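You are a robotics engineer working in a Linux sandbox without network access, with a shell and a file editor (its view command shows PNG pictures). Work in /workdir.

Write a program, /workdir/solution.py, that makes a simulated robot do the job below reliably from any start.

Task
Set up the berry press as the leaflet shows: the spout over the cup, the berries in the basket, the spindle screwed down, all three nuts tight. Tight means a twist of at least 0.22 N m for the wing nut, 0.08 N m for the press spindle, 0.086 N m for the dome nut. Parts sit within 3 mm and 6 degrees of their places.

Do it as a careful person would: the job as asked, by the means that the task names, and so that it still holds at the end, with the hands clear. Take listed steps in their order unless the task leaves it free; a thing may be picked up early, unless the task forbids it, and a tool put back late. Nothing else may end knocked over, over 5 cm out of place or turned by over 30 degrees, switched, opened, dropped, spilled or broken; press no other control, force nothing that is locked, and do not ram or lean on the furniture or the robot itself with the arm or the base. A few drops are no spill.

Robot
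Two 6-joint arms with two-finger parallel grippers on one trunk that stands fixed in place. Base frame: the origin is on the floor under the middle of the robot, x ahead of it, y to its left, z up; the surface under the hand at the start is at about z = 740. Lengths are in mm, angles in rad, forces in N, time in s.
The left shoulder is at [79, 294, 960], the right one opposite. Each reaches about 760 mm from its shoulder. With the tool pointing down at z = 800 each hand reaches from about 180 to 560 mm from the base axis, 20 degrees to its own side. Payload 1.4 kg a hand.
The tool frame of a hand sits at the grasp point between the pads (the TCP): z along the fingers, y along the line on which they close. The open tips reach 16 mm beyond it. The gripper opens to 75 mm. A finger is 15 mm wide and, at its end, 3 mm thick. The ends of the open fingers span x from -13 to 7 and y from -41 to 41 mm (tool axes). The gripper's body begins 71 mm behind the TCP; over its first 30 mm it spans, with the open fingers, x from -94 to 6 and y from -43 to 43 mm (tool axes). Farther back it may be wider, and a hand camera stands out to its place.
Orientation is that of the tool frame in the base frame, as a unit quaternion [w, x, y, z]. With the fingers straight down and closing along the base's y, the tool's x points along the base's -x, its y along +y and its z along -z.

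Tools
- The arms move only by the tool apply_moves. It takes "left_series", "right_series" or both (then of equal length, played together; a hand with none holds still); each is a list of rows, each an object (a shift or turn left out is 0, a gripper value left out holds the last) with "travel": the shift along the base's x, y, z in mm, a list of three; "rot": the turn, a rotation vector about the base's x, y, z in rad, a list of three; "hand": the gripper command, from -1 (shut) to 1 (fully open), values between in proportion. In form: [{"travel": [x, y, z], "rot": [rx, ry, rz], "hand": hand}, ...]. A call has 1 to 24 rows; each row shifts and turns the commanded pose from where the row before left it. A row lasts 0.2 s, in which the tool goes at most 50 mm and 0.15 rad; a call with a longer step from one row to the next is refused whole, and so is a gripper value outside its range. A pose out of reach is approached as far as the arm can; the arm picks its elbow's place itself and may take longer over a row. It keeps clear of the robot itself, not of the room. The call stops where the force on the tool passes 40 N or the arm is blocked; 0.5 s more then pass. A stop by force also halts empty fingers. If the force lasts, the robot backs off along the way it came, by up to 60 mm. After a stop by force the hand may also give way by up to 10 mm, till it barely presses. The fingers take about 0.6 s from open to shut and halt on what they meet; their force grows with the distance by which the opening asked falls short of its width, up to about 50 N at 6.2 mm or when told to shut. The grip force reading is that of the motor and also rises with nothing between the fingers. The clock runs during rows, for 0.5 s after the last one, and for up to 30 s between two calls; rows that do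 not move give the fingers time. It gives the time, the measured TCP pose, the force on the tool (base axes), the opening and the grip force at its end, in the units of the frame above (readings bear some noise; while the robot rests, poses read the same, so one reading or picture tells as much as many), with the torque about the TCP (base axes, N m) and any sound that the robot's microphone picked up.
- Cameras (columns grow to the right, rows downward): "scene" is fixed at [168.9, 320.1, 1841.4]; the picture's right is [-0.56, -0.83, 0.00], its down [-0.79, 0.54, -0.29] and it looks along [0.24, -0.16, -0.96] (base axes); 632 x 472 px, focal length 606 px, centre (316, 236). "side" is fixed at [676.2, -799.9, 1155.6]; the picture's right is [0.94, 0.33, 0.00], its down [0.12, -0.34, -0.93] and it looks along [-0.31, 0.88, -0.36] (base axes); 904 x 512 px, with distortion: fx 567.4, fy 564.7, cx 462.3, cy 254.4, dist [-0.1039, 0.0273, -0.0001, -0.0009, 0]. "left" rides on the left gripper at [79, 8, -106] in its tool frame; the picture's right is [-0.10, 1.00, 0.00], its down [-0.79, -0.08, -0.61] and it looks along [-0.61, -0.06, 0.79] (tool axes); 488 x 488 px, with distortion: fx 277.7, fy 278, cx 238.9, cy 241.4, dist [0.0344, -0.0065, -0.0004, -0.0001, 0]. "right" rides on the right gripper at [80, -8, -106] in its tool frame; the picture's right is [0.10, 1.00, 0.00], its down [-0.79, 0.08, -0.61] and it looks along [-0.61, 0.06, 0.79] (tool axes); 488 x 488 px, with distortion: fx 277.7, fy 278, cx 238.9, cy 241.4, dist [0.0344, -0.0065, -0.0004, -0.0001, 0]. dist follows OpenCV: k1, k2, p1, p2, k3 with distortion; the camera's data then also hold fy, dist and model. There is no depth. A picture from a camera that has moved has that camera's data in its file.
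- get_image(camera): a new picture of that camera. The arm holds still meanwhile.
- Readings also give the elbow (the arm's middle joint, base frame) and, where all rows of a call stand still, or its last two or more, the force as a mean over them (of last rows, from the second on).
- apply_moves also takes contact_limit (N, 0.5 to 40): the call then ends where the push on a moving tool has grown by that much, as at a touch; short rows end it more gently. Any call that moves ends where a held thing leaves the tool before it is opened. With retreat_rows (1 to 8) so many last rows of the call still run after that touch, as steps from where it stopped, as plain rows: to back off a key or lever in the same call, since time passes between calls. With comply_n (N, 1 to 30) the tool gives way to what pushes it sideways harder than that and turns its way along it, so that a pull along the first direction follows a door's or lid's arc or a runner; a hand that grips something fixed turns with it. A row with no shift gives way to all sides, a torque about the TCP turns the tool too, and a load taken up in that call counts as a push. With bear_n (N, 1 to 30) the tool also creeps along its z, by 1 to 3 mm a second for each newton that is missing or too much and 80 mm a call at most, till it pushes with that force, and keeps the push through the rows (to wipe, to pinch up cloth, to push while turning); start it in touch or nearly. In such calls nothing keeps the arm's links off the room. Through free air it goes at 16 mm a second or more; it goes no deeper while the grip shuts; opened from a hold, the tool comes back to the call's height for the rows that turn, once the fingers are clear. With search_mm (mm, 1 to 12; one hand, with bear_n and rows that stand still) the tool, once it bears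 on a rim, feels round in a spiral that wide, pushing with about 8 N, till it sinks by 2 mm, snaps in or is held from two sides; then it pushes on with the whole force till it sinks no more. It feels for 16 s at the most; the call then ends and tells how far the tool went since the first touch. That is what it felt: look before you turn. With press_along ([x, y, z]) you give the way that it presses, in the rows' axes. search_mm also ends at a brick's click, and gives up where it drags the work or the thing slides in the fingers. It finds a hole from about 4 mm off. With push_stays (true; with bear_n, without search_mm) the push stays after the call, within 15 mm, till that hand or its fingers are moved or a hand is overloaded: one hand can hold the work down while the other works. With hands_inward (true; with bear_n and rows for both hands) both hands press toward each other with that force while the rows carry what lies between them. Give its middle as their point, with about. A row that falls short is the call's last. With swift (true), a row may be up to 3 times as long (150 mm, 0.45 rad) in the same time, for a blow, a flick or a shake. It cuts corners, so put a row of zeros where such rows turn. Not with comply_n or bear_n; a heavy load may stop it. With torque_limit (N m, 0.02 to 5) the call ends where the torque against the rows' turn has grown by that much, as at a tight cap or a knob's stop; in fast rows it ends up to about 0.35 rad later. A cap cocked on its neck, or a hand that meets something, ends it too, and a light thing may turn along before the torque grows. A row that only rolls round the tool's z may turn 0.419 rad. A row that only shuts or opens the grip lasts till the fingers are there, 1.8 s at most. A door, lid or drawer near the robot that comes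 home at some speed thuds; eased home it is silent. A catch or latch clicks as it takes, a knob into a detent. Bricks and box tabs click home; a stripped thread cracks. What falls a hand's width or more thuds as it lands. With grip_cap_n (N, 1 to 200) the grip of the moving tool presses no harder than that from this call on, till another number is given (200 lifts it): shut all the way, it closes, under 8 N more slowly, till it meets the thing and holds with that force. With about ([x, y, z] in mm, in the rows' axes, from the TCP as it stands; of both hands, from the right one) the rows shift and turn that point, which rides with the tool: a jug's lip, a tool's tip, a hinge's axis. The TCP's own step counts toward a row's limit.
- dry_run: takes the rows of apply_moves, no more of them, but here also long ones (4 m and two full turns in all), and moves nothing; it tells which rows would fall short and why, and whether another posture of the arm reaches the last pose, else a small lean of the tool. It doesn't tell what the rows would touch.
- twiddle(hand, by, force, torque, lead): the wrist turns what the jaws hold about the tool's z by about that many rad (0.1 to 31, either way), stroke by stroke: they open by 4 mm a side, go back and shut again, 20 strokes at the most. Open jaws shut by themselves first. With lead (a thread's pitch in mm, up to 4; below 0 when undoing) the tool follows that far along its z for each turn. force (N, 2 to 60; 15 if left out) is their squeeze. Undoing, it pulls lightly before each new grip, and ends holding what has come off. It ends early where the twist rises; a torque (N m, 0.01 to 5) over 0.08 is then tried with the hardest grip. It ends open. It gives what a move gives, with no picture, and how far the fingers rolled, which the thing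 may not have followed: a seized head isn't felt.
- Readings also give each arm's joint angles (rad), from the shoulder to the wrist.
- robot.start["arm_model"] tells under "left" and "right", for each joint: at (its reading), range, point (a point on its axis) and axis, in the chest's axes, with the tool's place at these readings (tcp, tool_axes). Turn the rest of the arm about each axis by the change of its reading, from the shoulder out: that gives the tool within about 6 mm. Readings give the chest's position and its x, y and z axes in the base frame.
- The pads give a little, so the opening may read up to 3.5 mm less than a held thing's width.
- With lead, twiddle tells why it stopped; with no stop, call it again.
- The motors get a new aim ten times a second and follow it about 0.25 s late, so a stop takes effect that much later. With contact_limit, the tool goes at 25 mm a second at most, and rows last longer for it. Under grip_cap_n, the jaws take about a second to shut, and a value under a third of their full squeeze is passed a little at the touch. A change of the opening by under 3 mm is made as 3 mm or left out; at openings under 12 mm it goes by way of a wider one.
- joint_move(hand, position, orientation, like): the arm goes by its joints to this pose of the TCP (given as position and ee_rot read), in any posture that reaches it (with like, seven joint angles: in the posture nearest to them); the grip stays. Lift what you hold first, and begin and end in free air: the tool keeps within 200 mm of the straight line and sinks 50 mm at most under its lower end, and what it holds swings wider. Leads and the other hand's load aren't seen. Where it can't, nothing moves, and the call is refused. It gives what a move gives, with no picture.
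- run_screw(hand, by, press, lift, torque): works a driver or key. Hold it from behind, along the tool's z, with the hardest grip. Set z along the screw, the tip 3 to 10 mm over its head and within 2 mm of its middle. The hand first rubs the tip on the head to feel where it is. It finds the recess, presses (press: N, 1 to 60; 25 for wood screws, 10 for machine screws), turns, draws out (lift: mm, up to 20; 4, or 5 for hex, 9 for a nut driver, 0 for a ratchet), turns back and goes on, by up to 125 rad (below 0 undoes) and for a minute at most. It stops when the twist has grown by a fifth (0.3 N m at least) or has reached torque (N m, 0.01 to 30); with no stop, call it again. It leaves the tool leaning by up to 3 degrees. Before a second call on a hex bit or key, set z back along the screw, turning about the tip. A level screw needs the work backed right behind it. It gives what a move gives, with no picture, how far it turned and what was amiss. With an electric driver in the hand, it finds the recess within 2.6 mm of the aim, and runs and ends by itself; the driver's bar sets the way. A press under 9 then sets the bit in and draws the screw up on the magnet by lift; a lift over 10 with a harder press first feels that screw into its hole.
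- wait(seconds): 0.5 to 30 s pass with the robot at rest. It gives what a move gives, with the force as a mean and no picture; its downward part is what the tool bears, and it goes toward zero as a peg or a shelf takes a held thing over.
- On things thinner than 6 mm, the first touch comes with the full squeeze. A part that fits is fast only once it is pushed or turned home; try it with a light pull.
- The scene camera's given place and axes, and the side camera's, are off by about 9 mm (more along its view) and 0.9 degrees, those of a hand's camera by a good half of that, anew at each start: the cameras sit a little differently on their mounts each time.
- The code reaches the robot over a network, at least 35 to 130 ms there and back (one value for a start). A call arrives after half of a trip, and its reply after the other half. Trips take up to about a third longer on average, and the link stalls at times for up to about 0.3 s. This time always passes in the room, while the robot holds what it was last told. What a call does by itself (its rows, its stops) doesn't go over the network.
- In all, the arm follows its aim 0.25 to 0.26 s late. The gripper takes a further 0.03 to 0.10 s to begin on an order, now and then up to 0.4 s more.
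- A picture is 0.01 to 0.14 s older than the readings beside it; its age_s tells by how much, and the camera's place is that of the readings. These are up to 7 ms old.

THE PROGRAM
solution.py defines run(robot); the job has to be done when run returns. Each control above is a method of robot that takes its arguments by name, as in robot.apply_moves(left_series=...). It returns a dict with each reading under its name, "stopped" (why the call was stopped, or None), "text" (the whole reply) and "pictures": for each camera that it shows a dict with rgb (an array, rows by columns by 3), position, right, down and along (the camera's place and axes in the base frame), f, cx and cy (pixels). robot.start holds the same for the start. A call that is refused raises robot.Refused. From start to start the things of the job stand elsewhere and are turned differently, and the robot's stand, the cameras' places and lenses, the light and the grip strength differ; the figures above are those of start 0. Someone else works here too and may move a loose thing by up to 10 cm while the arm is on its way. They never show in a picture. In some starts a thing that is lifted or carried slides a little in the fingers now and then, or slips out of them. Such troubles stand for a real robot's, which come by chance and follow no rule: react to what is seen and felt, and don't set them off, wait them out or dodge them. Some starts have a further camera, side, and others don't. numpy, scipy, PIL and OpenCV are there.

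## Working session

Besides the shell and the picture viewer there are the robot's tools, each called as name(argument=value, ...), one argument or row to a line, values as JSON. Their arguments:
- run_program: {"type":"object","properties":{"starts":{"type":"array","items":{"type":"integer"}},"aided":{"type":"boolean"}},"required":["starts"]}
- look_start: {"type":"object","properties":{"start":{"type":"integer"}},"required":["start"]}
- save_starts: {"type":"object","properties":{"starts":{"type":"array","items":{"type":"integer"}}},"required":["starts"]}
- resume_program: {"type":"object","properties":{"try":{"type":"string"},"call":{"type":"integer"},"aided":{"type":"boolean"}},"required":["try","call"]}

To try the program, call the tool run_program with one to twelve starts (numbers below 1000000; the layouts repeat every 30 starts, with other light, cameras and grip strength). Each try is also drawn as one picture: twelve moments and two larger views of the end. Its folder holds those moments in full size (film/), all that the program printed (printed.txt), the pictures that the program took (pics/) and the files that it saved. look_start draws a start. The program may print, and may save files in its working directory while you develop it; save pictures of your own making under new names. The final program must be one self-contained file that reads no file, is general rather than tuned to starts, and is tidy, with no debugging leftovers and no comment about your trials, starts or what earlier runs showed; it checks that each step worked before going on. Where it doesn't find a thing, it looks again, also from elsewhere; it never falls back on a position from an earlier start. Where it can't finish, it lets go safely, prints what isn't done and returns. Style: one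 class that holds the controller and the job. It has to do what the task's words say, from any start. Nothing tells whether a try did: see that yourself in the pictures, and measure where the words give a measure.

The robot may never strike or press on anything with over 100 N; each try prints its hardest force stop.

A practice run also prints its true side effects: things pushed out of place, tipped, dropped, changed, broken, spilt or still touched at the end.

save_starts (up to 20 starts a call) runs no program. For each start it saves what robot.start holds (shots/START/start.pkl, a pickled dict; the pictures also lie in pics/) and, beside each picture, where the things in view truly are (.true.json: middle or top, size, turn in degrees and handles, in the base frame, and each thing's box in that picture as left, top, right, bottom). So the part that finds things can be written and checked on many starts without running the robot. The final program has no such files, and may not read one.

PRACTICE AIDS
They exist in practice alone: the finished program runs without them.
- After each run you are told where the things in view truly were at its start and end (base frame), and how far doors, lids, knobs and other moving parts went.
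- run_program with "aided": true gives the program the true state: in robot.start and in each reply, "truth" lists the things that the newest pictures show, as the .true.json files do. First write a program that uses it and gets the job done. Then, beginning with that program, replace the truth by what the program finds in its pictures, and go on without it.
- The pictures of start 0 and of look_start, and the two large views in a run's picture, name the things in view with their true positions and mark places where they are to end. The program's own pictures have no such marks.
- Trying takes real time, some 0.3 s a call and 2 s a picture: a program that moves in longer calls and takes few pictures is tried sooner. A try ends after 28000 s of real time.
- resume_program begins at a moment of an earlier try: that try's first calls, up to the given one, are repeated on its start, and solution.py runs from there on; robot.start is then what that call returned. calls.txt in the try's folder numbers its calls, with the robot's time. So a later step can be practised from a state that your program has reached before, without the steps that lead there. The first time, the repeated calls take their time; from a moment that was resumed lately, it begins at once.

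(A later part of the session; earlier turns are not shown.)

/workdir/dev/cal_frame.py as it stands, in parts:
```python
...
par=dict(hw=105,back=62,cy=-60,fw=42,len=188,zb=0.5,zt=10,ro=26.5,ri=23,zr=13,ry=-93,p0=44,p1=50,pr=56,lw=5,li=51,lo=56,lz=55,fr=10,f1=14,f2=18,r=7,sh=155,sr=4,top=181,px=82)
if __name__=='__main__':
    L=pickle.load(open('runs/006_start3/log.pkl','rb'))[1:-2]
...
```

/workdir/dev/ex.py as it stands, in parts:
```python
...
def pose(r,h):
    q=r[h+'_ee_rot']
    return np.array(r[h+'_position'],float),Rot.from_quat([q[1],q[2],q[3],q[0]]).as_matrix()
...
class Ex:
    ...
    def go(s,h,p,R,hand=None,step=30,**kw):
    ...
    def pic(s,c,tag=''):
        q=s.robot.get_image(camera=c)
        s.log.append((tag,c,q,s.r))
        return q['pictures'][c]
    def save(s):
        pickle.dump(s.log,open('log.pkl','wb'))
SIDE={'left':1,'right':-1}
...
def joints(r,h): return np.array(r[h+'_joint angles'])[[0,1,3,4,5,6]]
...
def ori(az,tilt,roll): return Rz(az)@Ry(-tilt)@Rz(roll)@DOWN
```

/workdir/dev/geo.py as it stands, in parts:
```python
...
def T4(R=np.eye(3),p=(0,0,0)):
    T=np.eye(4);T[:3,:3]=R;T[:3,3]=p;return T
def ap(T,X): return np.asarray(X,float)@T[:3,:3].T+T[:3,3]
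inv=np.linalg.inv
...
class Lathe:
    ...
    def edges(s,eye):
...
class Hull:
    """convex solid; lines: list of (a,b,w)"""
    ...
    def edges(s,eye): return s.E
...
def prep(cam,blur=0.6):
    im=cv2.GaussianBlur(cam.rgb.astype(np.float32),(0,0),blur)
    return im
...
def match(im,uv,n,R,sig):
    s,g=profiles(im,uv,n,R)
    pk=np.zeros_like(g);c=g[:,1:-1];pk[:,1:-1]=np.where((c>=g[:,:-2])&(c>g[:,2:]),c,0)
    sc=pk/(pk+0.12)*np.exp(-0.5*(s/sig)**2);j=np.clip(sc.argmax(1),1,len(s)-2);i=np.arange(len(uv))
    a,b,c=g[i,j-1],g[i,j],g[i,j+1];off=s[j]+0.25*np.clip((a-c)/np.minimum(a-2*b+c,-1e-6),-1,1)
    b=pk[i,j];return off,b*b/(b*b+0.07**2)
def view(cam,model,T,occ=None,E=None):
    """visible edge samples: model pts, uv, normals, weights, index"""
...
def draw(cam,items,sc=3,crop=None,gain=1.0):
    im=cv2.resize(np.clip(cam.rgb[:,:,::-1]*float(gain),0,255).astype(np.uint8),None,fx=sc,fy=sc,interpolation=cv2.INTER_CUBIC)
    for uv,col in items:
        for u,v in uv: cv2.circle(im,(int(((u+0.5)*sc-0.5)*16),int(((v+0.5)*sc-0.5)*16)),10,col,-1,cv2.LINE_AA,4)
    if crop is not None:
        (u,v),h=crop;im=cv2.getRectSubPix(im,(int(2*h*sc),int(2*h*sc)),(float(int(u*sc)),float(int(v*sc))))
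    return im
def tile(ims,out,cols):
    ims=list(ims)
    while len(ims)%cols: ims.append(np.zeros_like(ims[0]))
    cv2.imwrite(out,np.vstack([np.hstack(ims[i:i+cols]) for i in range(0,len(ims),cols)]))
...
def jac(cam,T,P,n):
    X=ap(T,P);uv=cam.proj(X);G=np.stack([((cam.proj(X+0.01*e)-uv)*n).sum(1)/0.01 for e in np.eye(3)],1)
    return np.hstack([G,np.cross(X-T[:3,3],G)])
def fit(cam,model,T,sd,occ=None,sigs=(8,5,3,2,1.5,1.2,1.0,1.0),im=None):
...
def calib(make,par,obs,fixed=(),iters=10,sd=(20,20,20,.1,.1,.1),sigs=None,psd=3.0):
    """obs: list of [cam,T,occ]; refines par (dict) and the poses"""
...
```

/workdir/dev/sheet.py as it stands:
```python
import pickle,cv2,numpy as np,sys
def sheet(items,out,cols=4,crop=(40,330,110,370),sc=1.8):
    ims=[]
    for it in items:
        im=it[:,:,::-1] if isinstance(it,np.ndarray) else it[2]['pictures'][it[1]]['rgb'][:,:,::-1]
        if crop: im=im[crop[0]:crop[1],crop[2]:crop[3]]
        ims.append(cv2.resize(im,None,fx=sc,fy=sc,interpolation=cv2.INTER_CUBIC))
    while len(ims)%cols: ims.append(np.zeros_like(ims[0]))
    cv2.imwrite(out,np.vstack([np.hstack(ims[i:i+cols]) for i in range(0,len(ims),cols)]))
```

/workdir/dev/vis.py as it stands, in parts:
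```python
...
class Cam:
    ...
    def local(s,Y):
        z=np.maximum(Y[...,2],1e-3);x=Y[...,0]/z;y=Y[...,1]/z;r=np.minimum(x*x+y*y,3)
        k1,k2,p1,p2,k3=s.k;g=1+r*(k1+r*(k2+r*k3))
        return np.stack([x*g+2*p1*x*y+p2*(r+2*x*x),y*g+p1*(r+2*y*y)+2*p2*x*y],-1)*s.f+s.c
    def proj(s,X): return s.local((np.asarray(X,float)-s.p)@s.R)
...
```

View /workdir/tmp/a.png

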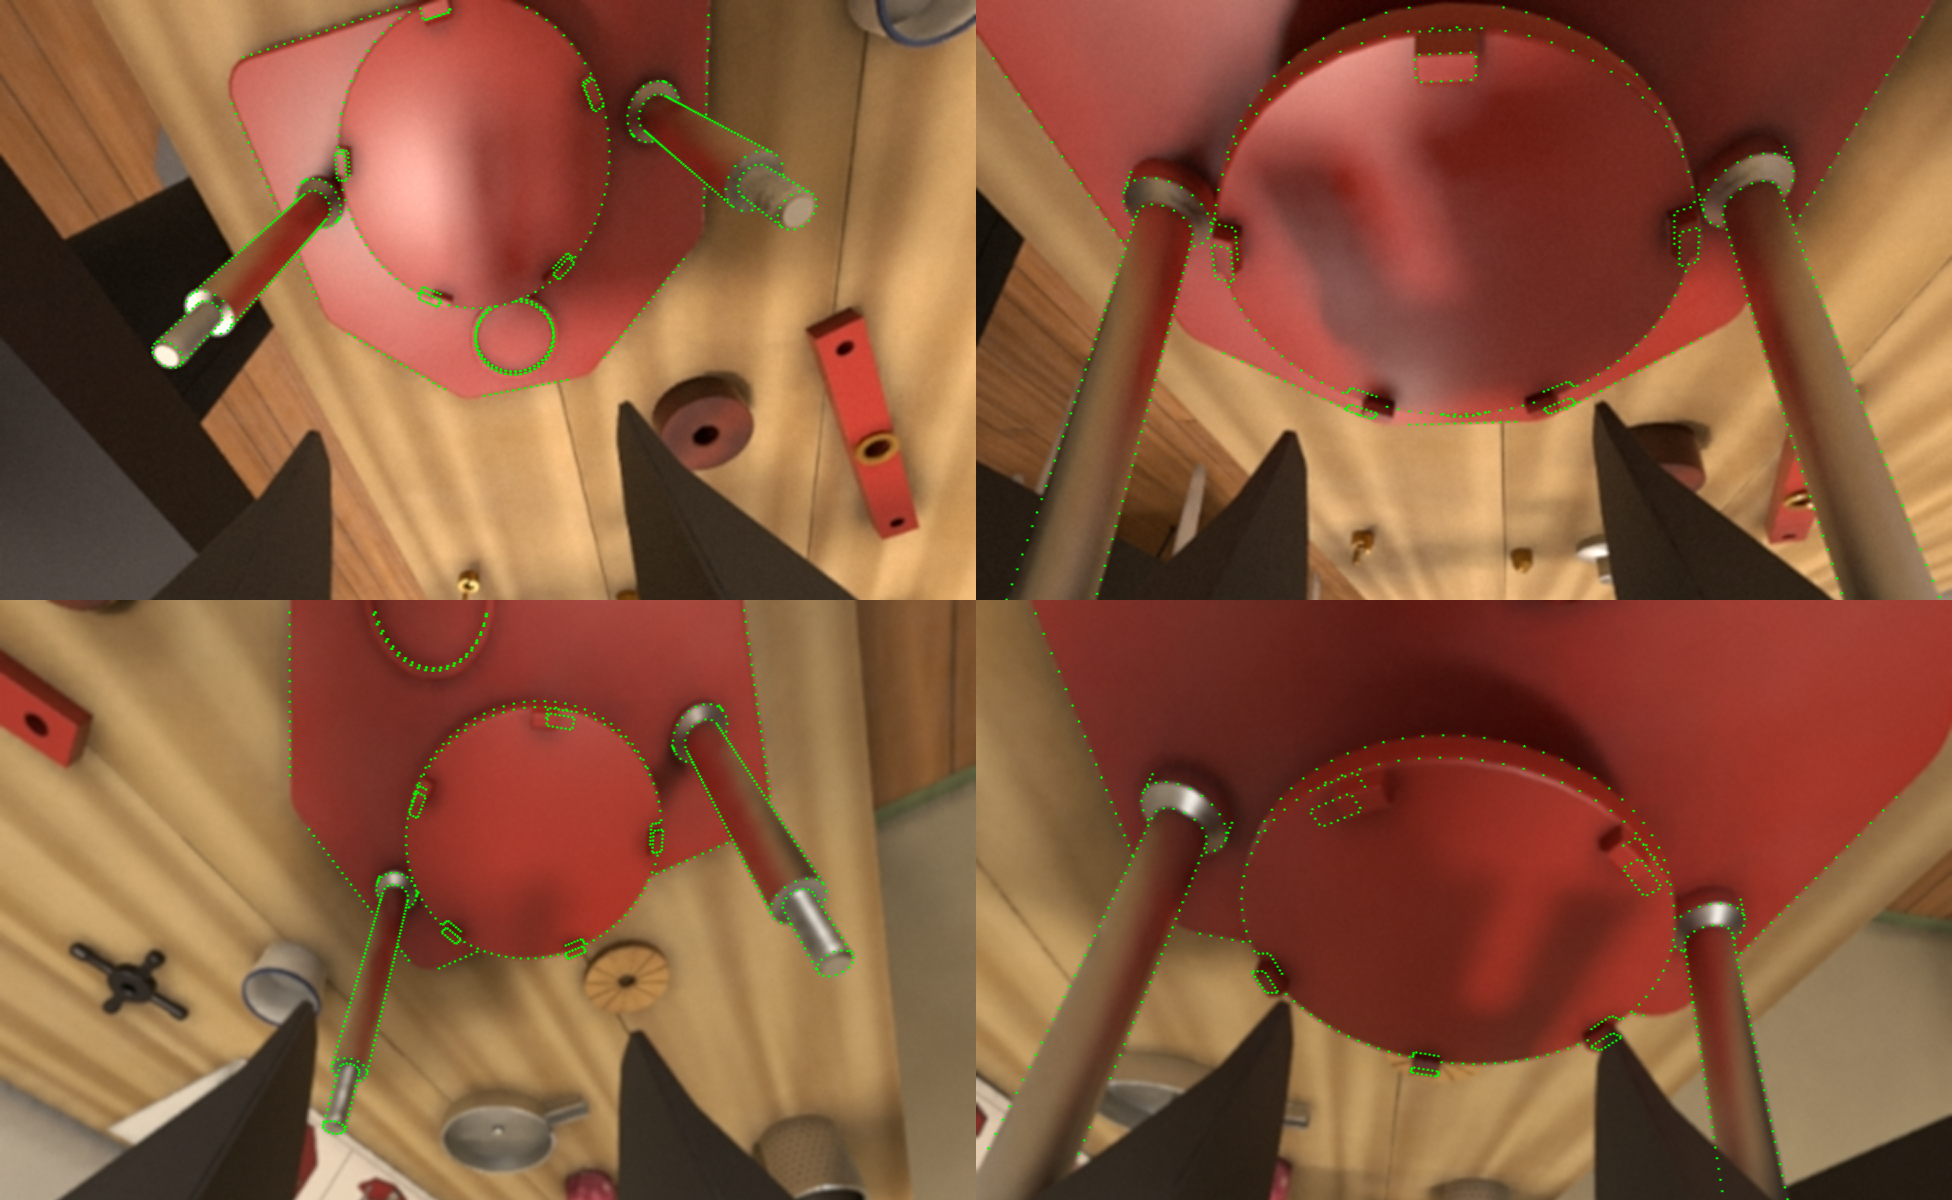

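```bash
cd /workdir
cat > solution.py <<'E'
import sys; sys.path.insert(0,'/workdir/dev')
from ex import *
sys.stdout=open('out.txt','w',buffering=1)
def run(robot):
    e=Ex(robot)
    # finger pictures over bare table
    for h in SIDE:
        e.go(h,[330,380*SIDE[h],900],ori(0,0,0))
    for g in (1,0.5,0,-0.5,-1,1):
        e.r=robot.apply_moves(left_series=[{'hand':g}],right_series=[{'hand':g}])
        for h in SIDE: e.pic(h,g);print(g,e.r[h+'_finger_gap'],e.r[h+'_grasp_force'])
    # tracking: keep own commanded pose
    h='right';rec=[]
    rng=np.random.default_rng(0)
    def mv(d,w=(0,0,0),n=1,extra=0):
        e.r=robot.apply_moves(right_series=[{'travel':list(np.array(d,float)/n),'rot':list(np.array(w,float)/n)}]*n+[{}]*extra)
        rec.append((np.array(d,float),np.array(w,float),n,e.r[h+'_position'],e.r[h+'_ee_rot'],joints(e.r,h),e.r[h+'_contact_force'],e.r['time_s']))
        print(d,w,e.r[h+'_position'],joints(e.r,h),e.r[h+'_contact_force'],e.r['time_s'])
    mv([0,0,0]);mv([0,0,0],n=5)
    for ax in range(3):
        u=np.eye(3)[ax]
        for k in range(8): mv(2*u)
        for k in range(8): mv(-2*u)
        mv(40*u,n=4);mv([0,0,0],n=3);mv(-40*u,n=4);mv([0,0,0],n=3)
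    pickle.dump(rec,open('rec.pkl','wb'))
    e.save()
E
```

```text
(no output)
```

run_program(
  starts=[25],
)

```text
start 25: the program ran to its end; ended at 65 s after 82 calls; force stops 0; side effects: none; picture: runs/008_start25/film.png
truly, at the start (base frame, mm): berry press frame middle [576.0, 84.0, 830.0], turned 155.0 degrees; enamel juice cup middle [273.0, 316.0, 757.0], turned -144.0 degrees; spouted juice pan middle [382.0, 469.0, 750.0], turned 15.0 degrees; grooved drain disc middle [262.0, 458.0, 745.0], turned -108.0 degrees; perforated press basket middle [461.0, 322.0, 774.0], turned -138.0 degrees; muslin berry parcel middle [430.0, 591.0, 761.0], turned -91.0 degrees; pressing plate middle [277.0, -230.0, 756.0], turned -20.0 degrees; press yoke middle [526.0, -187.0, 750.0], turned -9.0 degrees; cross handle middle [359.0, 160.0, 745.0], turned 131.0 degrees; wing nut middle [375.0, -83.0, 750.0], turned 127.0 degrees; wing nut middle [233.0, 229.0, 750.0], turned -100.0 degrees; press spindle middle [202.0, 124.0, 751.0], turned -172.0 degrees; dome nut middle [246.0, -8.0, 750.0], turned 12.0 degrees; spindle holder middle [395.0, 40.0, 753.0], turned -90.0 degrees
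truly, at the end (base frame, mm): berry press frame middle [576.0, 84.0, 830.0], turned 155.0 degrees; enamel juice cup middle [273.0, 316.0, 757.0], turned -144.0 degrees; spouted juice pan middle [382.0, 469.0, 750.0], turned 15.0 degrees; grooved drain disc middle [262.0, 458.0, 745.0], turned -108.0 degrees; perforated press basket middle [461.0, 322.0, 774.0], turned -138.0 degrees; muslin berry parcel middle [430.0, 591.0, 761.0], turned -91.0 degrees; pressing plate middle [277.0, -230.0, 756.0], turned -20.0 degrees; press yoke middle [526.0, -187.0, 750.0], turned -9.0 degrees; cross handle middle [359.0, 160.0, 745.0], turned 131.0 degrees; wing nut middle [375.0, -83.0, 750.0], turned 127.0 degrees; wing nut middle [233.0, 229.0, 750.0], turned -100.0 degrees; press spindle middle [202.0, 124.0, 751.0], turned -172.0 degrees; dome nut middle [246.0, -8.0, 750.0], turned 12.0 degrees; leaflet middle [660.0, 466.0, 873.0], turned -91.0 degrees; spindle holder middle [395.0, 40.0, 753.0], turned -90.0 degrees
```

```bash
cd /workdir; sed -n 3,14p runs/008_start25/out.txt | tr '\n' ';'; python3 - <<'E'
import sys; sys.path.insert(0,'/workdir/dev')
from sheet import *
from ex import *
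rec=pickle.load(open('runs/008_start25/rec.pkl','rb'))
p0=np.array(rec[0][3]);c=np.zeros(3);print()
for d,w,n,p,q,j,F,t in rec:
    c=c+d;print(c.astype(int),(np.array(p)-p0).round(1),((j-rec[0][5])*1000).round().astype(int),F,t)
L=pickle.load(open('runs/008_start25/log.pkl','rb'))[1:]
sheet([L[i] for i in (0,4,8,1,5,9)],'tmp/a.png',crop=(170,488,0,488),sc=1.3,cols=3)
im=cv2.imread('tmp/a.png');cv2.imwrite('tmp/a.png',(255*(im/255)**0.6).astype(np.uint8))
E
```

```text
1 74.9 0.1;1 74.9 0.1;0.5 55.9 0.0;0.5 55.9 0.0;0 37.9 0.0;0 37.9 0.1;-0.5 19.0 0.1;-0.5 19.0 0.0;-1 0.0 40.0;-1 0.0 40.3;1 74.9 0.1;1 74.6 0.0;
[0 0 0] [0. 0. 0.] [0 0 0 0 0 0] [-0.7, 0.8, 0.7] 12.4
[0 0 0] [0.1 0.  0. ] [ 0  0 -2  0  0  0] [-0.7, 0.1, 0.4] 13.9
[2 0 0] [-0.1  0.1 -0.1] [ 2  0 -2  0  0  0] [-1.6, 0.4, -1.3] 14.7
[4 0 0] [ 2.5 -0.5 -0.2] [  2   9 -10   0   0   0] [-3.1, 1.1, -0.8] 15.4
[6 0 0] [ 6.  -0.8  0.1] [  3  19 -24   0   0   0] [-2.7, 0.0, -0.7] 16.2
[8 0 0] [ 7.9 -1.1  0. ] [  3  25 -33   2   0   0] [-3.3, 1.1, -0.3] 16.9
[10  0  0] [ 9.8 -1.3  0.2] [  5  32 -44   5   0   2] [-4.6, 0.6, -1.0] 17.7
[12  0  0] [11.8 -1.9  0.7] [  3  39 -52   9   0   0] [-4.6, 0.0, -0.6] 18.4
[14  0  0] [13.7 -2.   1. ] [  5  44 -61  11   0   2] [-3.9, 0.1, -0.6] 19.2
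[16  0  0] [15.6 -1.6  0.6] [  7  51 -70  12   0   4] [-2.3, 1.1, -0.8] 19.9
[14  0  0] [15.7 -1.6  0.7] [  7  51 -70  12   0   4] [-1.4, 0.3, 0.2] 20.7
[12  0  0] [15.7 -1.7  0.6] [  7  51 -68  11   0   4] [0.9, -0.3, 0.2] 21.5
[10  0  0] [12.4 -1.5 -1.2] [  5  49 -59  12   0   4] [1.1, -0.6, 1.0] 22.2
[8 0 0] [ 8.7 -1.  -1.8] [  2  40 -44   9  -1   4] [1.6, 0.2, -0.5] 23.0
[6 0 0] [ 7.  -0.7 -1.4] [  2  35 -37   9   0   4] [2.3, -0.9, -0.1] 23.7
[4 0 0] [ 5.4 -0.7 -0.8] [  2  28 -31  11   0   4] [2.6, 0.2, -0.7] 24.6
[2 0 0] [ 3.4 -0.2 -1.2] [  2  23 -23   7   0   2] [4.2, -0.4, 1.0] 25.3
[0 0 0] [ 1.8 -0.1 -1. ] [  0  16 -14   7   0   0] [4.1, -0.3, 0.8] 26.1
[40  0  0] [38.9 -2.2  0.3] [  21  133 -178   39    0   19] [-3.5, 0.0, -1.4] 27.4
[40  0  0] [39.2 -2.1  0.3] [  21  133 -178   37   -1   19] [-3.3, 0.3, -1.2] 28.6
[0 0 0] [ 1.1 -1.1 -1. ] [ -4  18 -16   9   0  -2] [4.8, -1.5, 1.3] 29.9
[0 0 0] [ 0.6 -1.2 -1.1] [ -4  18 -16   9   0  -2] [2.5, -0.1, -0.2] 31.1
[0 2 0] [ 0.  -0.3 -0.6] [ -2  11 -10   9   0  -2] [2.5, -0.1, 0.5] 31.8
[0 4 0] [ 0.   0.3 -0.6] [ 2 11 -9  9  0  0] [2.5, -1.1, 1.0] 32.6
[0 6 0] [ 0.5  2.7 -0.6] [ 9 11 -9  9  0  5] [2.1, -1.0, 0.1] 33.4
[0 8 0] [ 0.4  5.2 -1. ] [16  9 -5  7 -1 14] [1.9, -0.6, 0.4] 34.1
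[ 0 10  0] [ 0.7  7.8 -0.9] [24  7 -2  5 -1 21] [1.7, 0.2, 1.1] 34.9
[ 0 12  0] [ 0.1  9.4 -1.4] [28  5  2  4 -1 26] [3.4, -0.4, 0.4] 35.6
[ 0 14  0] [ 0.3 11.8 -1.4] [35  4  3  4 -1 33] [1.8, -0.2, -0.2] 36.4
[ 0 16  0] [ 0.4 13.1 -1.4] [40  2  5  2 -1 39] [1.3, -1.9, -0.4] 37.1
[ 0 14  0] [ 0.2 12.6 -1.4] [38  2  5  2 -1 37] [1.9, -0.5, -0.5] 37.9
[ 0 12  0] [ 0.  11.9 -1.2] [35  2  5  2 -1 37] [2.6, -1.1, -0.5] 38.6
[ 0 10  0] [-0.3 11.  -1.3] [33  2  5  2 -1 33] [2.0, -0.2, -0.7] 39.4
[0 8 0] [-0.8  8.  -1.4] [23  2  5  2 -1 25] [0.5, 0.3, -0.8] 40.1
[0 6 0] [-1.2  6.4 -1.5] [17  2  5  2 -1 19] [-0.3, 0.3, 0.9] 40.9
[0 4 0] [-1.5  4.3 -1.5] [10  2  5  2 -1 12] [-0.2, 0.0, -0.8] 41.6
[0 2 0] [-1.9  2.3 -1.5] [5 2 5 2 0 7] [-0.8, 1.0, -1.2] 42.4
[0 0 0] [-2.4  0.7 -1.8] [0 2 5 2 0 0] [-1.6, 0.8, -1.7] 43.2
[ 0 40  0] [ 0.1 37.  -0.8] [113 -14  23   0  -1 112] [2.5, -1.1, -1.1] 44.5
[ 0 40  0] [ 0.  37.1 -0.9] [113 -16  23   0  -1 112] [2.2, -1.2, -0.2] 45.7
[0 0 0] [-2.5 -0.2  0.5] [-2 -9  9  0 -1 -2] [-2.3, 0.7, -0.3] 47.0
[0 0 0] [-2.5 -0.3  0.6] [-4 -9  9  0  0 -2] [-2.8, 1.6, 0.2] 48.2
[0 0 2] [-1.2 -0.6  1.9] [-4 -9  3  2  0 -2] [-1.3, 1.2, -0.5] 48.9
[0 0 4] [-1.2 -0.5  2.8] [-4 -9 -2  7  0 -2] [-2.1, 0.9, -0.4] 49.7
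[0 0 6] [-1.  -0.6  4.8] [ -4  -9 -10  16   0  -2] [-1.7, 0.8, -1.4] 50.4
[0 0 8] [-1.3 -0.4  6. ] [ -2  -9 -14  25  -1  -2] [-3.1, 1.6, -0.8] 51.2
[ 0  0 10] [-0.8 -0.6  7.7] [ -4  -9 -19  30  -1  -2] [-2.0, 0.5, -1.1] 52.0
[ 0  0 12] [-0.7 -0.1  9.8] [  0  -9 -30  42  -1  -2] [-2.2, 0.3, -0.9] 52.7
[ 0  0 14] [-0.6 -0.3 11.8] [ -2  -9 -37  49  -1  -2] [-2.0, 1.6, -1.2] 53.5
[ 0  0 16] [-0.9 -0.4 13.2] [ -4  -9 -42  58  -1  -2] [-0.5, 0.4, -0.1] 54.2
[ 0  0 14] [-0.5 -0.7 13. ] [ -4  -9 -42  54  -1  -2] [0.4, 1.0, -1.0] 55.0
[ 0  0 12] [ 0.2 -0.8 12.8] [ -4  -9 -42  53  -1  -2] [0.1, 0.5, -0.1] 55.7
[ 0  0 10] [ 1.  -1.2 12.6] [ -4  -9 -42  47  -1  -2] [-0.8, 0.8, 0.3] 56.5
[0 0 8] [ 2.2 -1.7 11.6] [ -4  -9 -38  40  -1  -3] [0.8, 0.2, 1.6] 57.2
[0 0 6] [ 1.5 -1.3  9.9] [ -4  -9 -31  33  -1  -3] [1.3, -0.8, 0.4] 58.0
[0 0 4] [ 2.  -1.7  8.2] [ -4  -9 -24  23  -1  -3] [2.0, -0.5, 1.6] 58.7
[0 0 2] [ 2.3 -1.3  7. ] [ -4  -7 -21  18  -1  -2] [0.1, 0.5, 2.0] 59.5
[0 0 0] [ 2.9 -1.9  4.5] [ -4  -3 -16   7  -1  -3] [1.0, 0.7, 2.2] 60.2
[ 0  0 40] [-0.5 -0.1 34.6] [  -2  -17 -117  149   -1   -2] [-2.2, 1.1, -1.4] 61.6
[ 0  0 40] [-0.4 -0.2 34.7] [  -2  -17 -117  149   -1   -2] [0.2, -0.4, -1.4] 62.8
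[0 0 0] [ 2.  -0.9  4.6] [ -2  -7 -14   7  -1  -2] [0.7, 0.6, 1.5] 64.1
[0 0 0] [ 1.9 -0.8  4.6] [ -2  -7 -14   7  -1  -2] [1.2, -1.1, 1.6] 65.3
```

View /workdir/tmp/a.png

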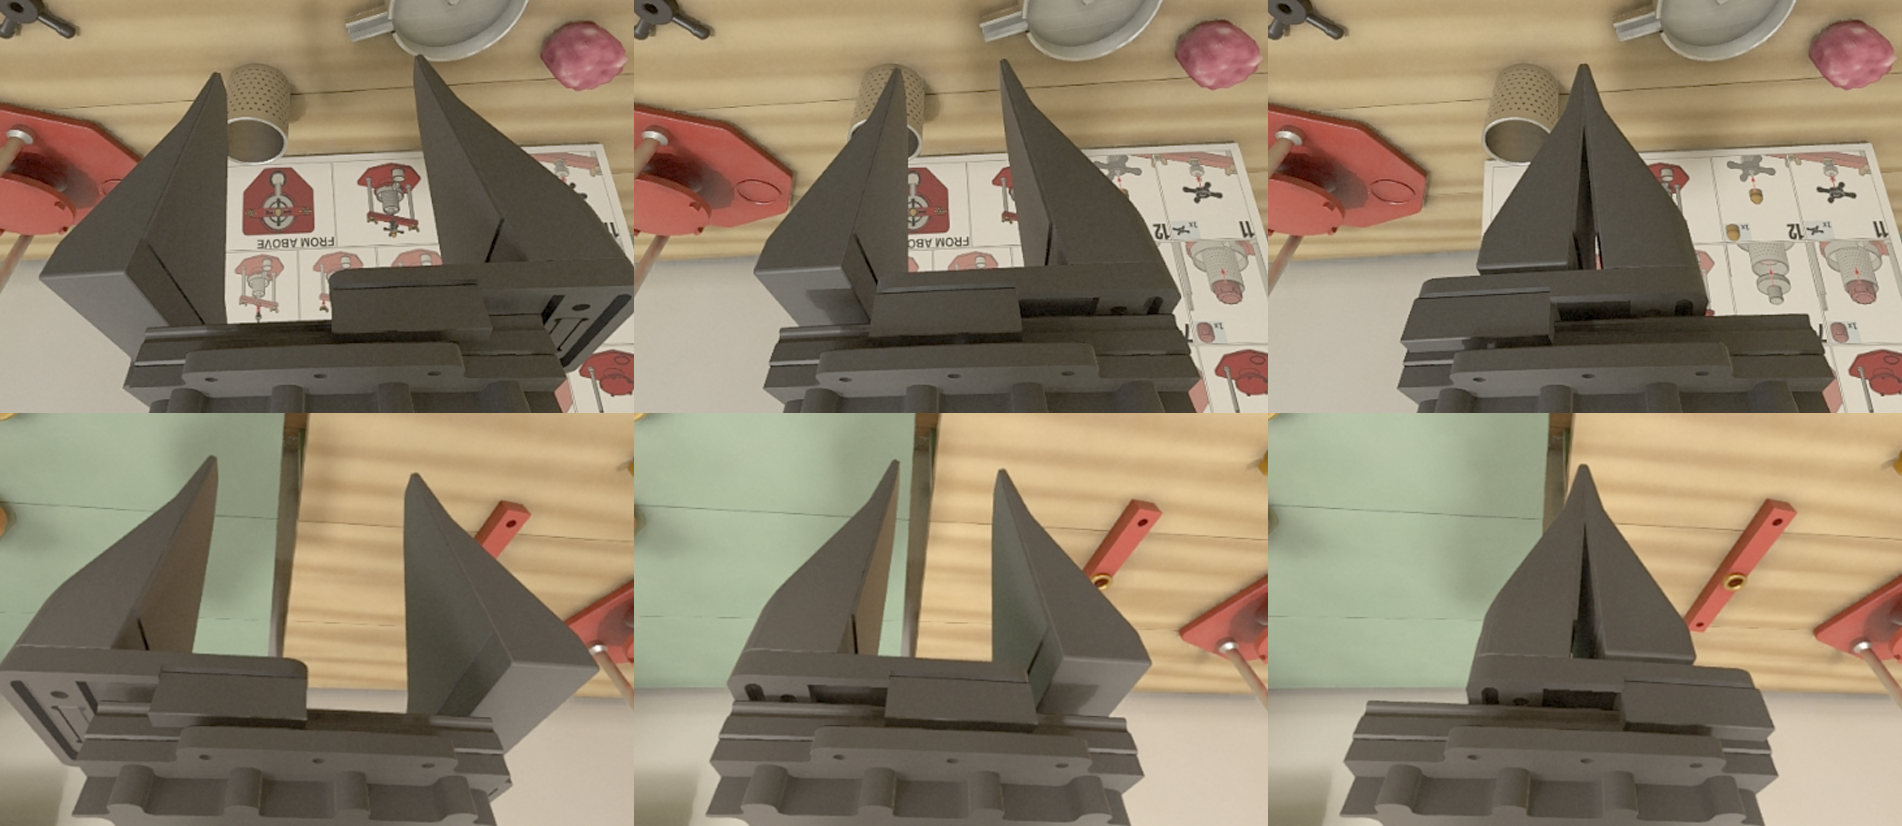

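```bash
cd /workdir
python3 - <<'E'
import sys; sys.path.insert(0,'/workdir/dev')
from geo import *
L=pickle.load(open('runs/008_start25/log.pkl','rb'))[1:]
for h in SIDE:
    data={}
    for g,c,q,r in L:
        if c!=h or g<-0.6: continue
        cam=Cam(q['pictures'][h]);p,R=pose(r,h);cp=R.T@(cam.p-p);gap=r[h+'_finger_gap']
        for th in np.arange(-31.5,-56,-2.0):
            s=np.arange(-1.1,1.1,0.001);d=np.stack([np.sin(np.radians(th))+0*s,s,np.cos(np.radians(th))+0*s],1)
            uv=cam.proj(cam.p+100*d@R.T).astype(np.float32)
            v=cv2.remap(cam.rgb.astype(np.float32),uv[None,:,0],uv[None,:,1],cv2.INTER_LINEAR,borderValue=(200,200,200))[0].max(1)
            m=(v<(85 if h=='left' else 95)).astype(int);e=np.diff(m);a=s[1:][e>0];b=s[1:][e<0]
            seg=sorted(sorted(zip(a,b),key=lambda x:x[0]-x[1])[:2])
            if len(seg)==2: data.setdefault(th,[]).append((gap/2,seg[0][0],seg[0][1],seg[1][0],seg[1][1]))
    print(h,cp)
    for th,D in data.items():
        D=np.array(D);o=[]
        for a,b in ((1,4),(2,3)):
            k,c0=np.polyfit(D[:,0],(D[:,b]-D[:,a])/2,1);rho=1/k;res=np.std((D[:,b]-D[:,a])/2-k*D[:,0]-c0)*278
            o+=[cp[0]+rho*np.sin(np.radians(th)),cp[2]+rho*np.cos(np.radians(th)),c0*rho,res]
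        print(th,len(D),np.array(o).round(1))
E
```

```text
left [  80.47    8.32 -106.1 ]
-31.5 5 [ 1030.2 -1656.   -335.3     9.2   930.8 -1493.7  -133.3    12.8]
-33.5 5 [ 358.7 -526.4 -154.6   17.2  267.4 -388.6  -94.    21.7]
-35.5 5 [ 585.  -813.4 -288.7   22.2  385.1 -533.2 -154.7   22.1]
-37.5 5 [ 229.  -299.6 -105.3   12.6  189.7 -248.5  -67.1   17.7]
-39.5 5 [-196.2  229.5  117.9    7.5 -578.2  693.   212.5    7.2]
-41.5 5 [ -8.   -6.1  16.3   2.7 -49.1  40.3   5.3   2.3]
-43.5 5 [ -8.  -12.9  19.1   2.8 -87.4  70.8   9.    1.6]
-45.5 5 [-163.8  134.   122.     7.5  723.2 -737.7 -194.1    4.8]
-47.5 5 [ 229.1 -242.3 -134.5   21.6  177.7 -195.2  -60.2   20.5]
-49.5 5 [  4.9 -41.5  17.8   0.1 -26.2 -15.   -0.7   2.4]
-51.5 5 [  4.8 -45.9  19.6   0.1 -30.1 -18.2   0.5   0.4]
-53.5 5 [  4.8 -50.1  21.4   0.2 -35.2 -20.5   0.9   1.7]
-55.5 5 [  6.7 -55.4  21.9   0.6 -37.8 -24.8   1.2   0.5]
right [  79.95   -8.01 -107.01]
-31.5 5 [-226.4  392.9   34.3    5.2 -280.4  481.    12.5    5.2]
-33.5 5 [-67.7 116.1  20.    0.3 -83.8 140.4   6.4   0.3]
-35.5 5 [ 8.1 -6.3  6.2  0.1 -0.3  5.4 -1.5  1. ]
-37.5 5 [  8.2 -13.5   7.5   0.1  -4.2   2.6  -1.3   1. ]
-39.5 5 [  8.1 -19.8  10.    0.2  -8.1  -0.2  -1.2   0.9]
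-41.5 5 [  9.3 -27.1  11.9   0.3 -11.   -4.2  -1.2   0.9]
-43.5 5 [  8.3 -31.5  14.8   1.2 -14.1  -7.9  -1.1   0.8]
-45.5 5 [  8.  -36.3  16.9   0.2 -17.6 -11.1  -0.8   0.8]
-47.5 5 [  7.9 -41.   19.    0.2 -20.4 -15.1  -0.8   0.9]
-49.5 5 [  5.7 -43.6  22.5   1.  -24.  -18.2  -0.5   0.9]
-51.5 5 [  8.2 -49.9  22.3   0.2 -26.9 -22.   -0.3   1. ]
-53.5 5 [  7.9 -53.7  23.8   0.3 -29.  -26.4  -0.3   1. ]
-55.5 5 [  7.5 -57.2  24.8   0.1 -32.3 -29.8  -0.1   1.1]
```

```bash
cd /workdir; cat > dev/cal_finger.py <<'E'
import sys; sys.path.insert(0,'/workdir/dev')
from geo import *
import geo
ZS=[15,8,-2,-12,-28,-44,-56]
def fingers(p,gap):
    M=[]
    for s in (-1,1):
        sec=[np.array([(p['xf'],s*(gap/2+p['t%d'%i]),z),(p['xb%d'%i],s*(gap/2+p['yb%d'%i]),p['zb%d'%i]),(p['xf'],s*(gap/2+p['yf0']+(p['yf1']-p['yf0'])*(15-z)/70),z)]) for i,z in enumerate(ZS)]
        for i,(a,b) in enumerate(zip(sec[:-1],sec[1:])):
            L=[(a[0],b[0],1),(a[1],b[1],1),(a[2],b[2],0.3)]
            if i==0: L.append((a[0],a[2],3))
            M.append(Hull(np.vstack([a,b]),L,step=1.5))
    return M
par=dict(xf=6.5,yf0=0,yf1=2)
for i,(t,xb,zb) in enumerate(zip([1.5,3,5,8,13,20,24],[5,-1,-6,-11,-19,-27,-34],[15,9,3,-3,-13,-22,-31])):
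    par.update({'t%d'%i:t,'xb%d'%i:xb,'yb%d'%i:0,'zb%d'%i:zb})
if __name__=='__main__':
    obs=[];gaps=[];grp=[]
    L=pickle.load(open('runs/008_start25/log.pkl','rb'))[1:]
    for g,h,q,r in L:
        if g<-0.6: continue
        p,R=pose(r,h);obs.append([Cam(q['pictures'][h]),T4(R,p)]);gaps.append((g+1)*37.5);grp.append(h+'25')
    for st in range(30):
        s=pickle.load(open(f'shots/{st}/start.pkl','rb'))
        for h in SIDE:
            p,R=pose(s,h);obs.append([Cam(s['pictures'][h]),T4(R,p)]);gaps.append(75);grp.append(h+str(st))
    for o,g in zip(obs,grp):  # express in the tool frame, nominal mount
        c=o[0];c.p=ap(inv(o[1]),c.p);c.R=o[1][:3,:3].T@c.R
    for h in SIDE:
        cs=[o[0] for o,g in zip(obs,grp) if g.startswith(h)];print(h,np.mean([c.p for c in cs],0),np.std([c.p for c in cs],0),np.mean([c.R for c in cs],0).T.round(4).tolist(),np.std([c.R for c in cs],0).max())
        mp=np.mean([c.p for c in cs],0);u,_,v=np.linalg.svd(np.mean([c.R for c in cs],0))
        for c in cs: c.given=c.p;c.p=mp;c.R=u@v
    G=sorted(set(grp));X={g:np.zeros(6) for g in G};ims=[prep(o[0]) for o in obs]
    def Tof(g,c):   # tool pose as seen by the nominal camera; rotation about the camera
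        x=X[g];return T4(rv(x[3:]),c.p+x[:3]-rv(x[3:])@c.p)
    names=[k for k in par if k!='zb0'];N=len(names);p0=dict(par)
    for it,sig in enumerate([10,8,6,5,4,3,2,2,1.5,1.2,1,1,1]):
        H=np.zeros((N+6*len(G),)*2);b=np.zeros(len(H));rows=[];cache={}
        for gap in set(gaps): cache[gap]=(fingers(par,gap),[edges(fingers({**par,k:par[k]+1e-3},gap),None)[0] for k in names])
        for (c,_),gap,g,im in zip(obs,gaps,grp,ims):
            m,ms=cache[gap];T=Tof(g,c);P,uv,n,w,k=view(c,m,T);off,q=match(im,uv,n,np.ceil(2.2*sig),sig)
            J=np.zeros((len(P),len(H)));j=jac(c,T,P,n);j[:,3:]=np.cross(ap(T,P)-c.p,j[:,:3]);i=N+6*G.index(g);J[:,i:i+6]=j
            if it>2:
              for a,Q in enumerate(ms):
                if len(Q)==len(k): J[:,a]=((c.proj(ap(T,Q[k]))-uv)*n).sum(1)/1e-3
            rows.append((J,off,w*q))
        J,off,w=[np.concatenate([r[i] for r in rows]) for i in range(3)]
        Pr=1/np.r_[np.full(N,2.),np.tile([2.5,2.5,2.5,.006,.006,.006],len(G))]**2;x0=np.r_[[par[k]-p0[k] for k in names],np.concatenate([X[g] for g in G])];x=0*x0
        for _ in range(4):
            r=off-J@x;u=w/(1+(r/(0.5*sig))**2)**1.5/(0.5*sig)**2/3;H=(J*u[:,None]).T@J+np.diag(Pr);x=np.linalg.solve(H,(J*u[:,None]).T@off-Pr*x0)
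        for a,k in enumerate(names): par[k]+=x[a]
        for i,g in enumerate(G): X[g]+=x[N+6*i:N+6*i+6]
    print({k:round(float(v),2) for k,v in par.items()},np.median(abs(r[w>.3])))
    for h in SIDE:
        A=np.array([X[g] for g in G if g.startswith(h)])*[1,1,1,57.3,57.3,57.3];print(h,A.mean(0),A.std(0));print(A[:4])
        gv=np.array([[o[0].given-o[0].p for o,gg in zip(obs,grp) if gg==g][-1] for g in G if g.startswith(h)]);print('corr',[np.corrcoef(gv[:,i],A[:,i])[0,1].round(2) for i in range(3)])
    print(np.sqrt(np.diag(inv(H)))[N:N+6]*[1,1,1,57,57,57])
    pickle.dump(par,open('tmp/finger_cal.pkl','wb'))
    tile([draw(obs[i][0],[(view(obs[i][0],fingers(par,gaps[i]),Tof(grp[i],obs[i][0]))[1],(0,255,0))],2,gain=1.5)[360:720] for i in (1,5,12,15)],'tmp/a.png',2)
E
time python3 dev/cal_finger.py
```

```text
left [  79.69    7.87 -106.1 ] [0.75 0.79 0.17] [[-0.0979, 0.9952, -0.0001], [-0.7868, -0.0775, -0.6124], [-0.6094, -0.0599, 0.7906]] 0.0011602350256194156
right [  79.54   -7.85 -106.96] [1.   0.47 1.05] [[0.0971, 0.9953, -0.0001], [-0.787, 0.0767, -0.6122], [-0.6093, 0.0595, 0.7907]] 0.0010991131303022253
{'xf': 7.09, 'yf0': -0.51, 'yf1': 3.71, 't0': 2.95, 'xb0': 5.1, 'yb0': 0.06, 'zb0': 15.0, 't1': 4.27, 'xb1': -3.5, 'yb1': 0.04, 'zb1': 14.42, 't2': 6.0, 'xb2': -10.56, 'yb2': 0.15, 'zb2': 7.37, 't3': 7.85, 'xb3': -16.35, 'yb3': 0.19, 'zb3': 1.09, 't4': 14.51, 'xb4': -24.57, 'yb4': 0.78, 'zb4': -7.79, 't5': 21.21, 'xb5': -32.81, 'yb5': 1.35, 'zb5': -16.75, 't6': 26.01, 'xb6': -40.34, 'yb6': 1.82, 'zb6': -25.32} 0.09334831846643045
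left [-0.21 -0.01 -0.59  0.06 -0.03 -0.07] [3.22 2.58 3.45 0.29 0.22 0.28]
[[-3.15  2.44  3.81 -0.39 -0.02  0.06]
 [-1.84  3.48 -2.78  0.59 -0.16 -0.07]
 [-5.39  0.12  5.24  0.62  0.31 -0.51]
 [ 2.02 -1.17  2.63  0.38 -0.18  0.17]]
corr [np.float64(-0.08), np.float64(0.13), np.float64(-0.06)]
right [-1.32  0.74 -0.9   0.08 -0.12  0.  ] [4.   2.48 5.28 0.26 0.24 0.24]
[[-3.56  1.13 10.49 -0.19 -0.06 -0.24]
 [-0.13  0.36 -0.09 -0.05  0.27  0.21]
 [-3.51 -1.44 -2.38  0.46 -0.49 -0.4 ]
 [-6.99 -0.3   2.4  -0.17 -0.39  0.11]]
corr [np.float64(0.41), np.float64(0.26), np.float64(0.41)]
[0.36 0.44 0.29 0.1  0.13 0.15]
real	0m15.840s
user	0m20.912s
sys	0m1.445s
```

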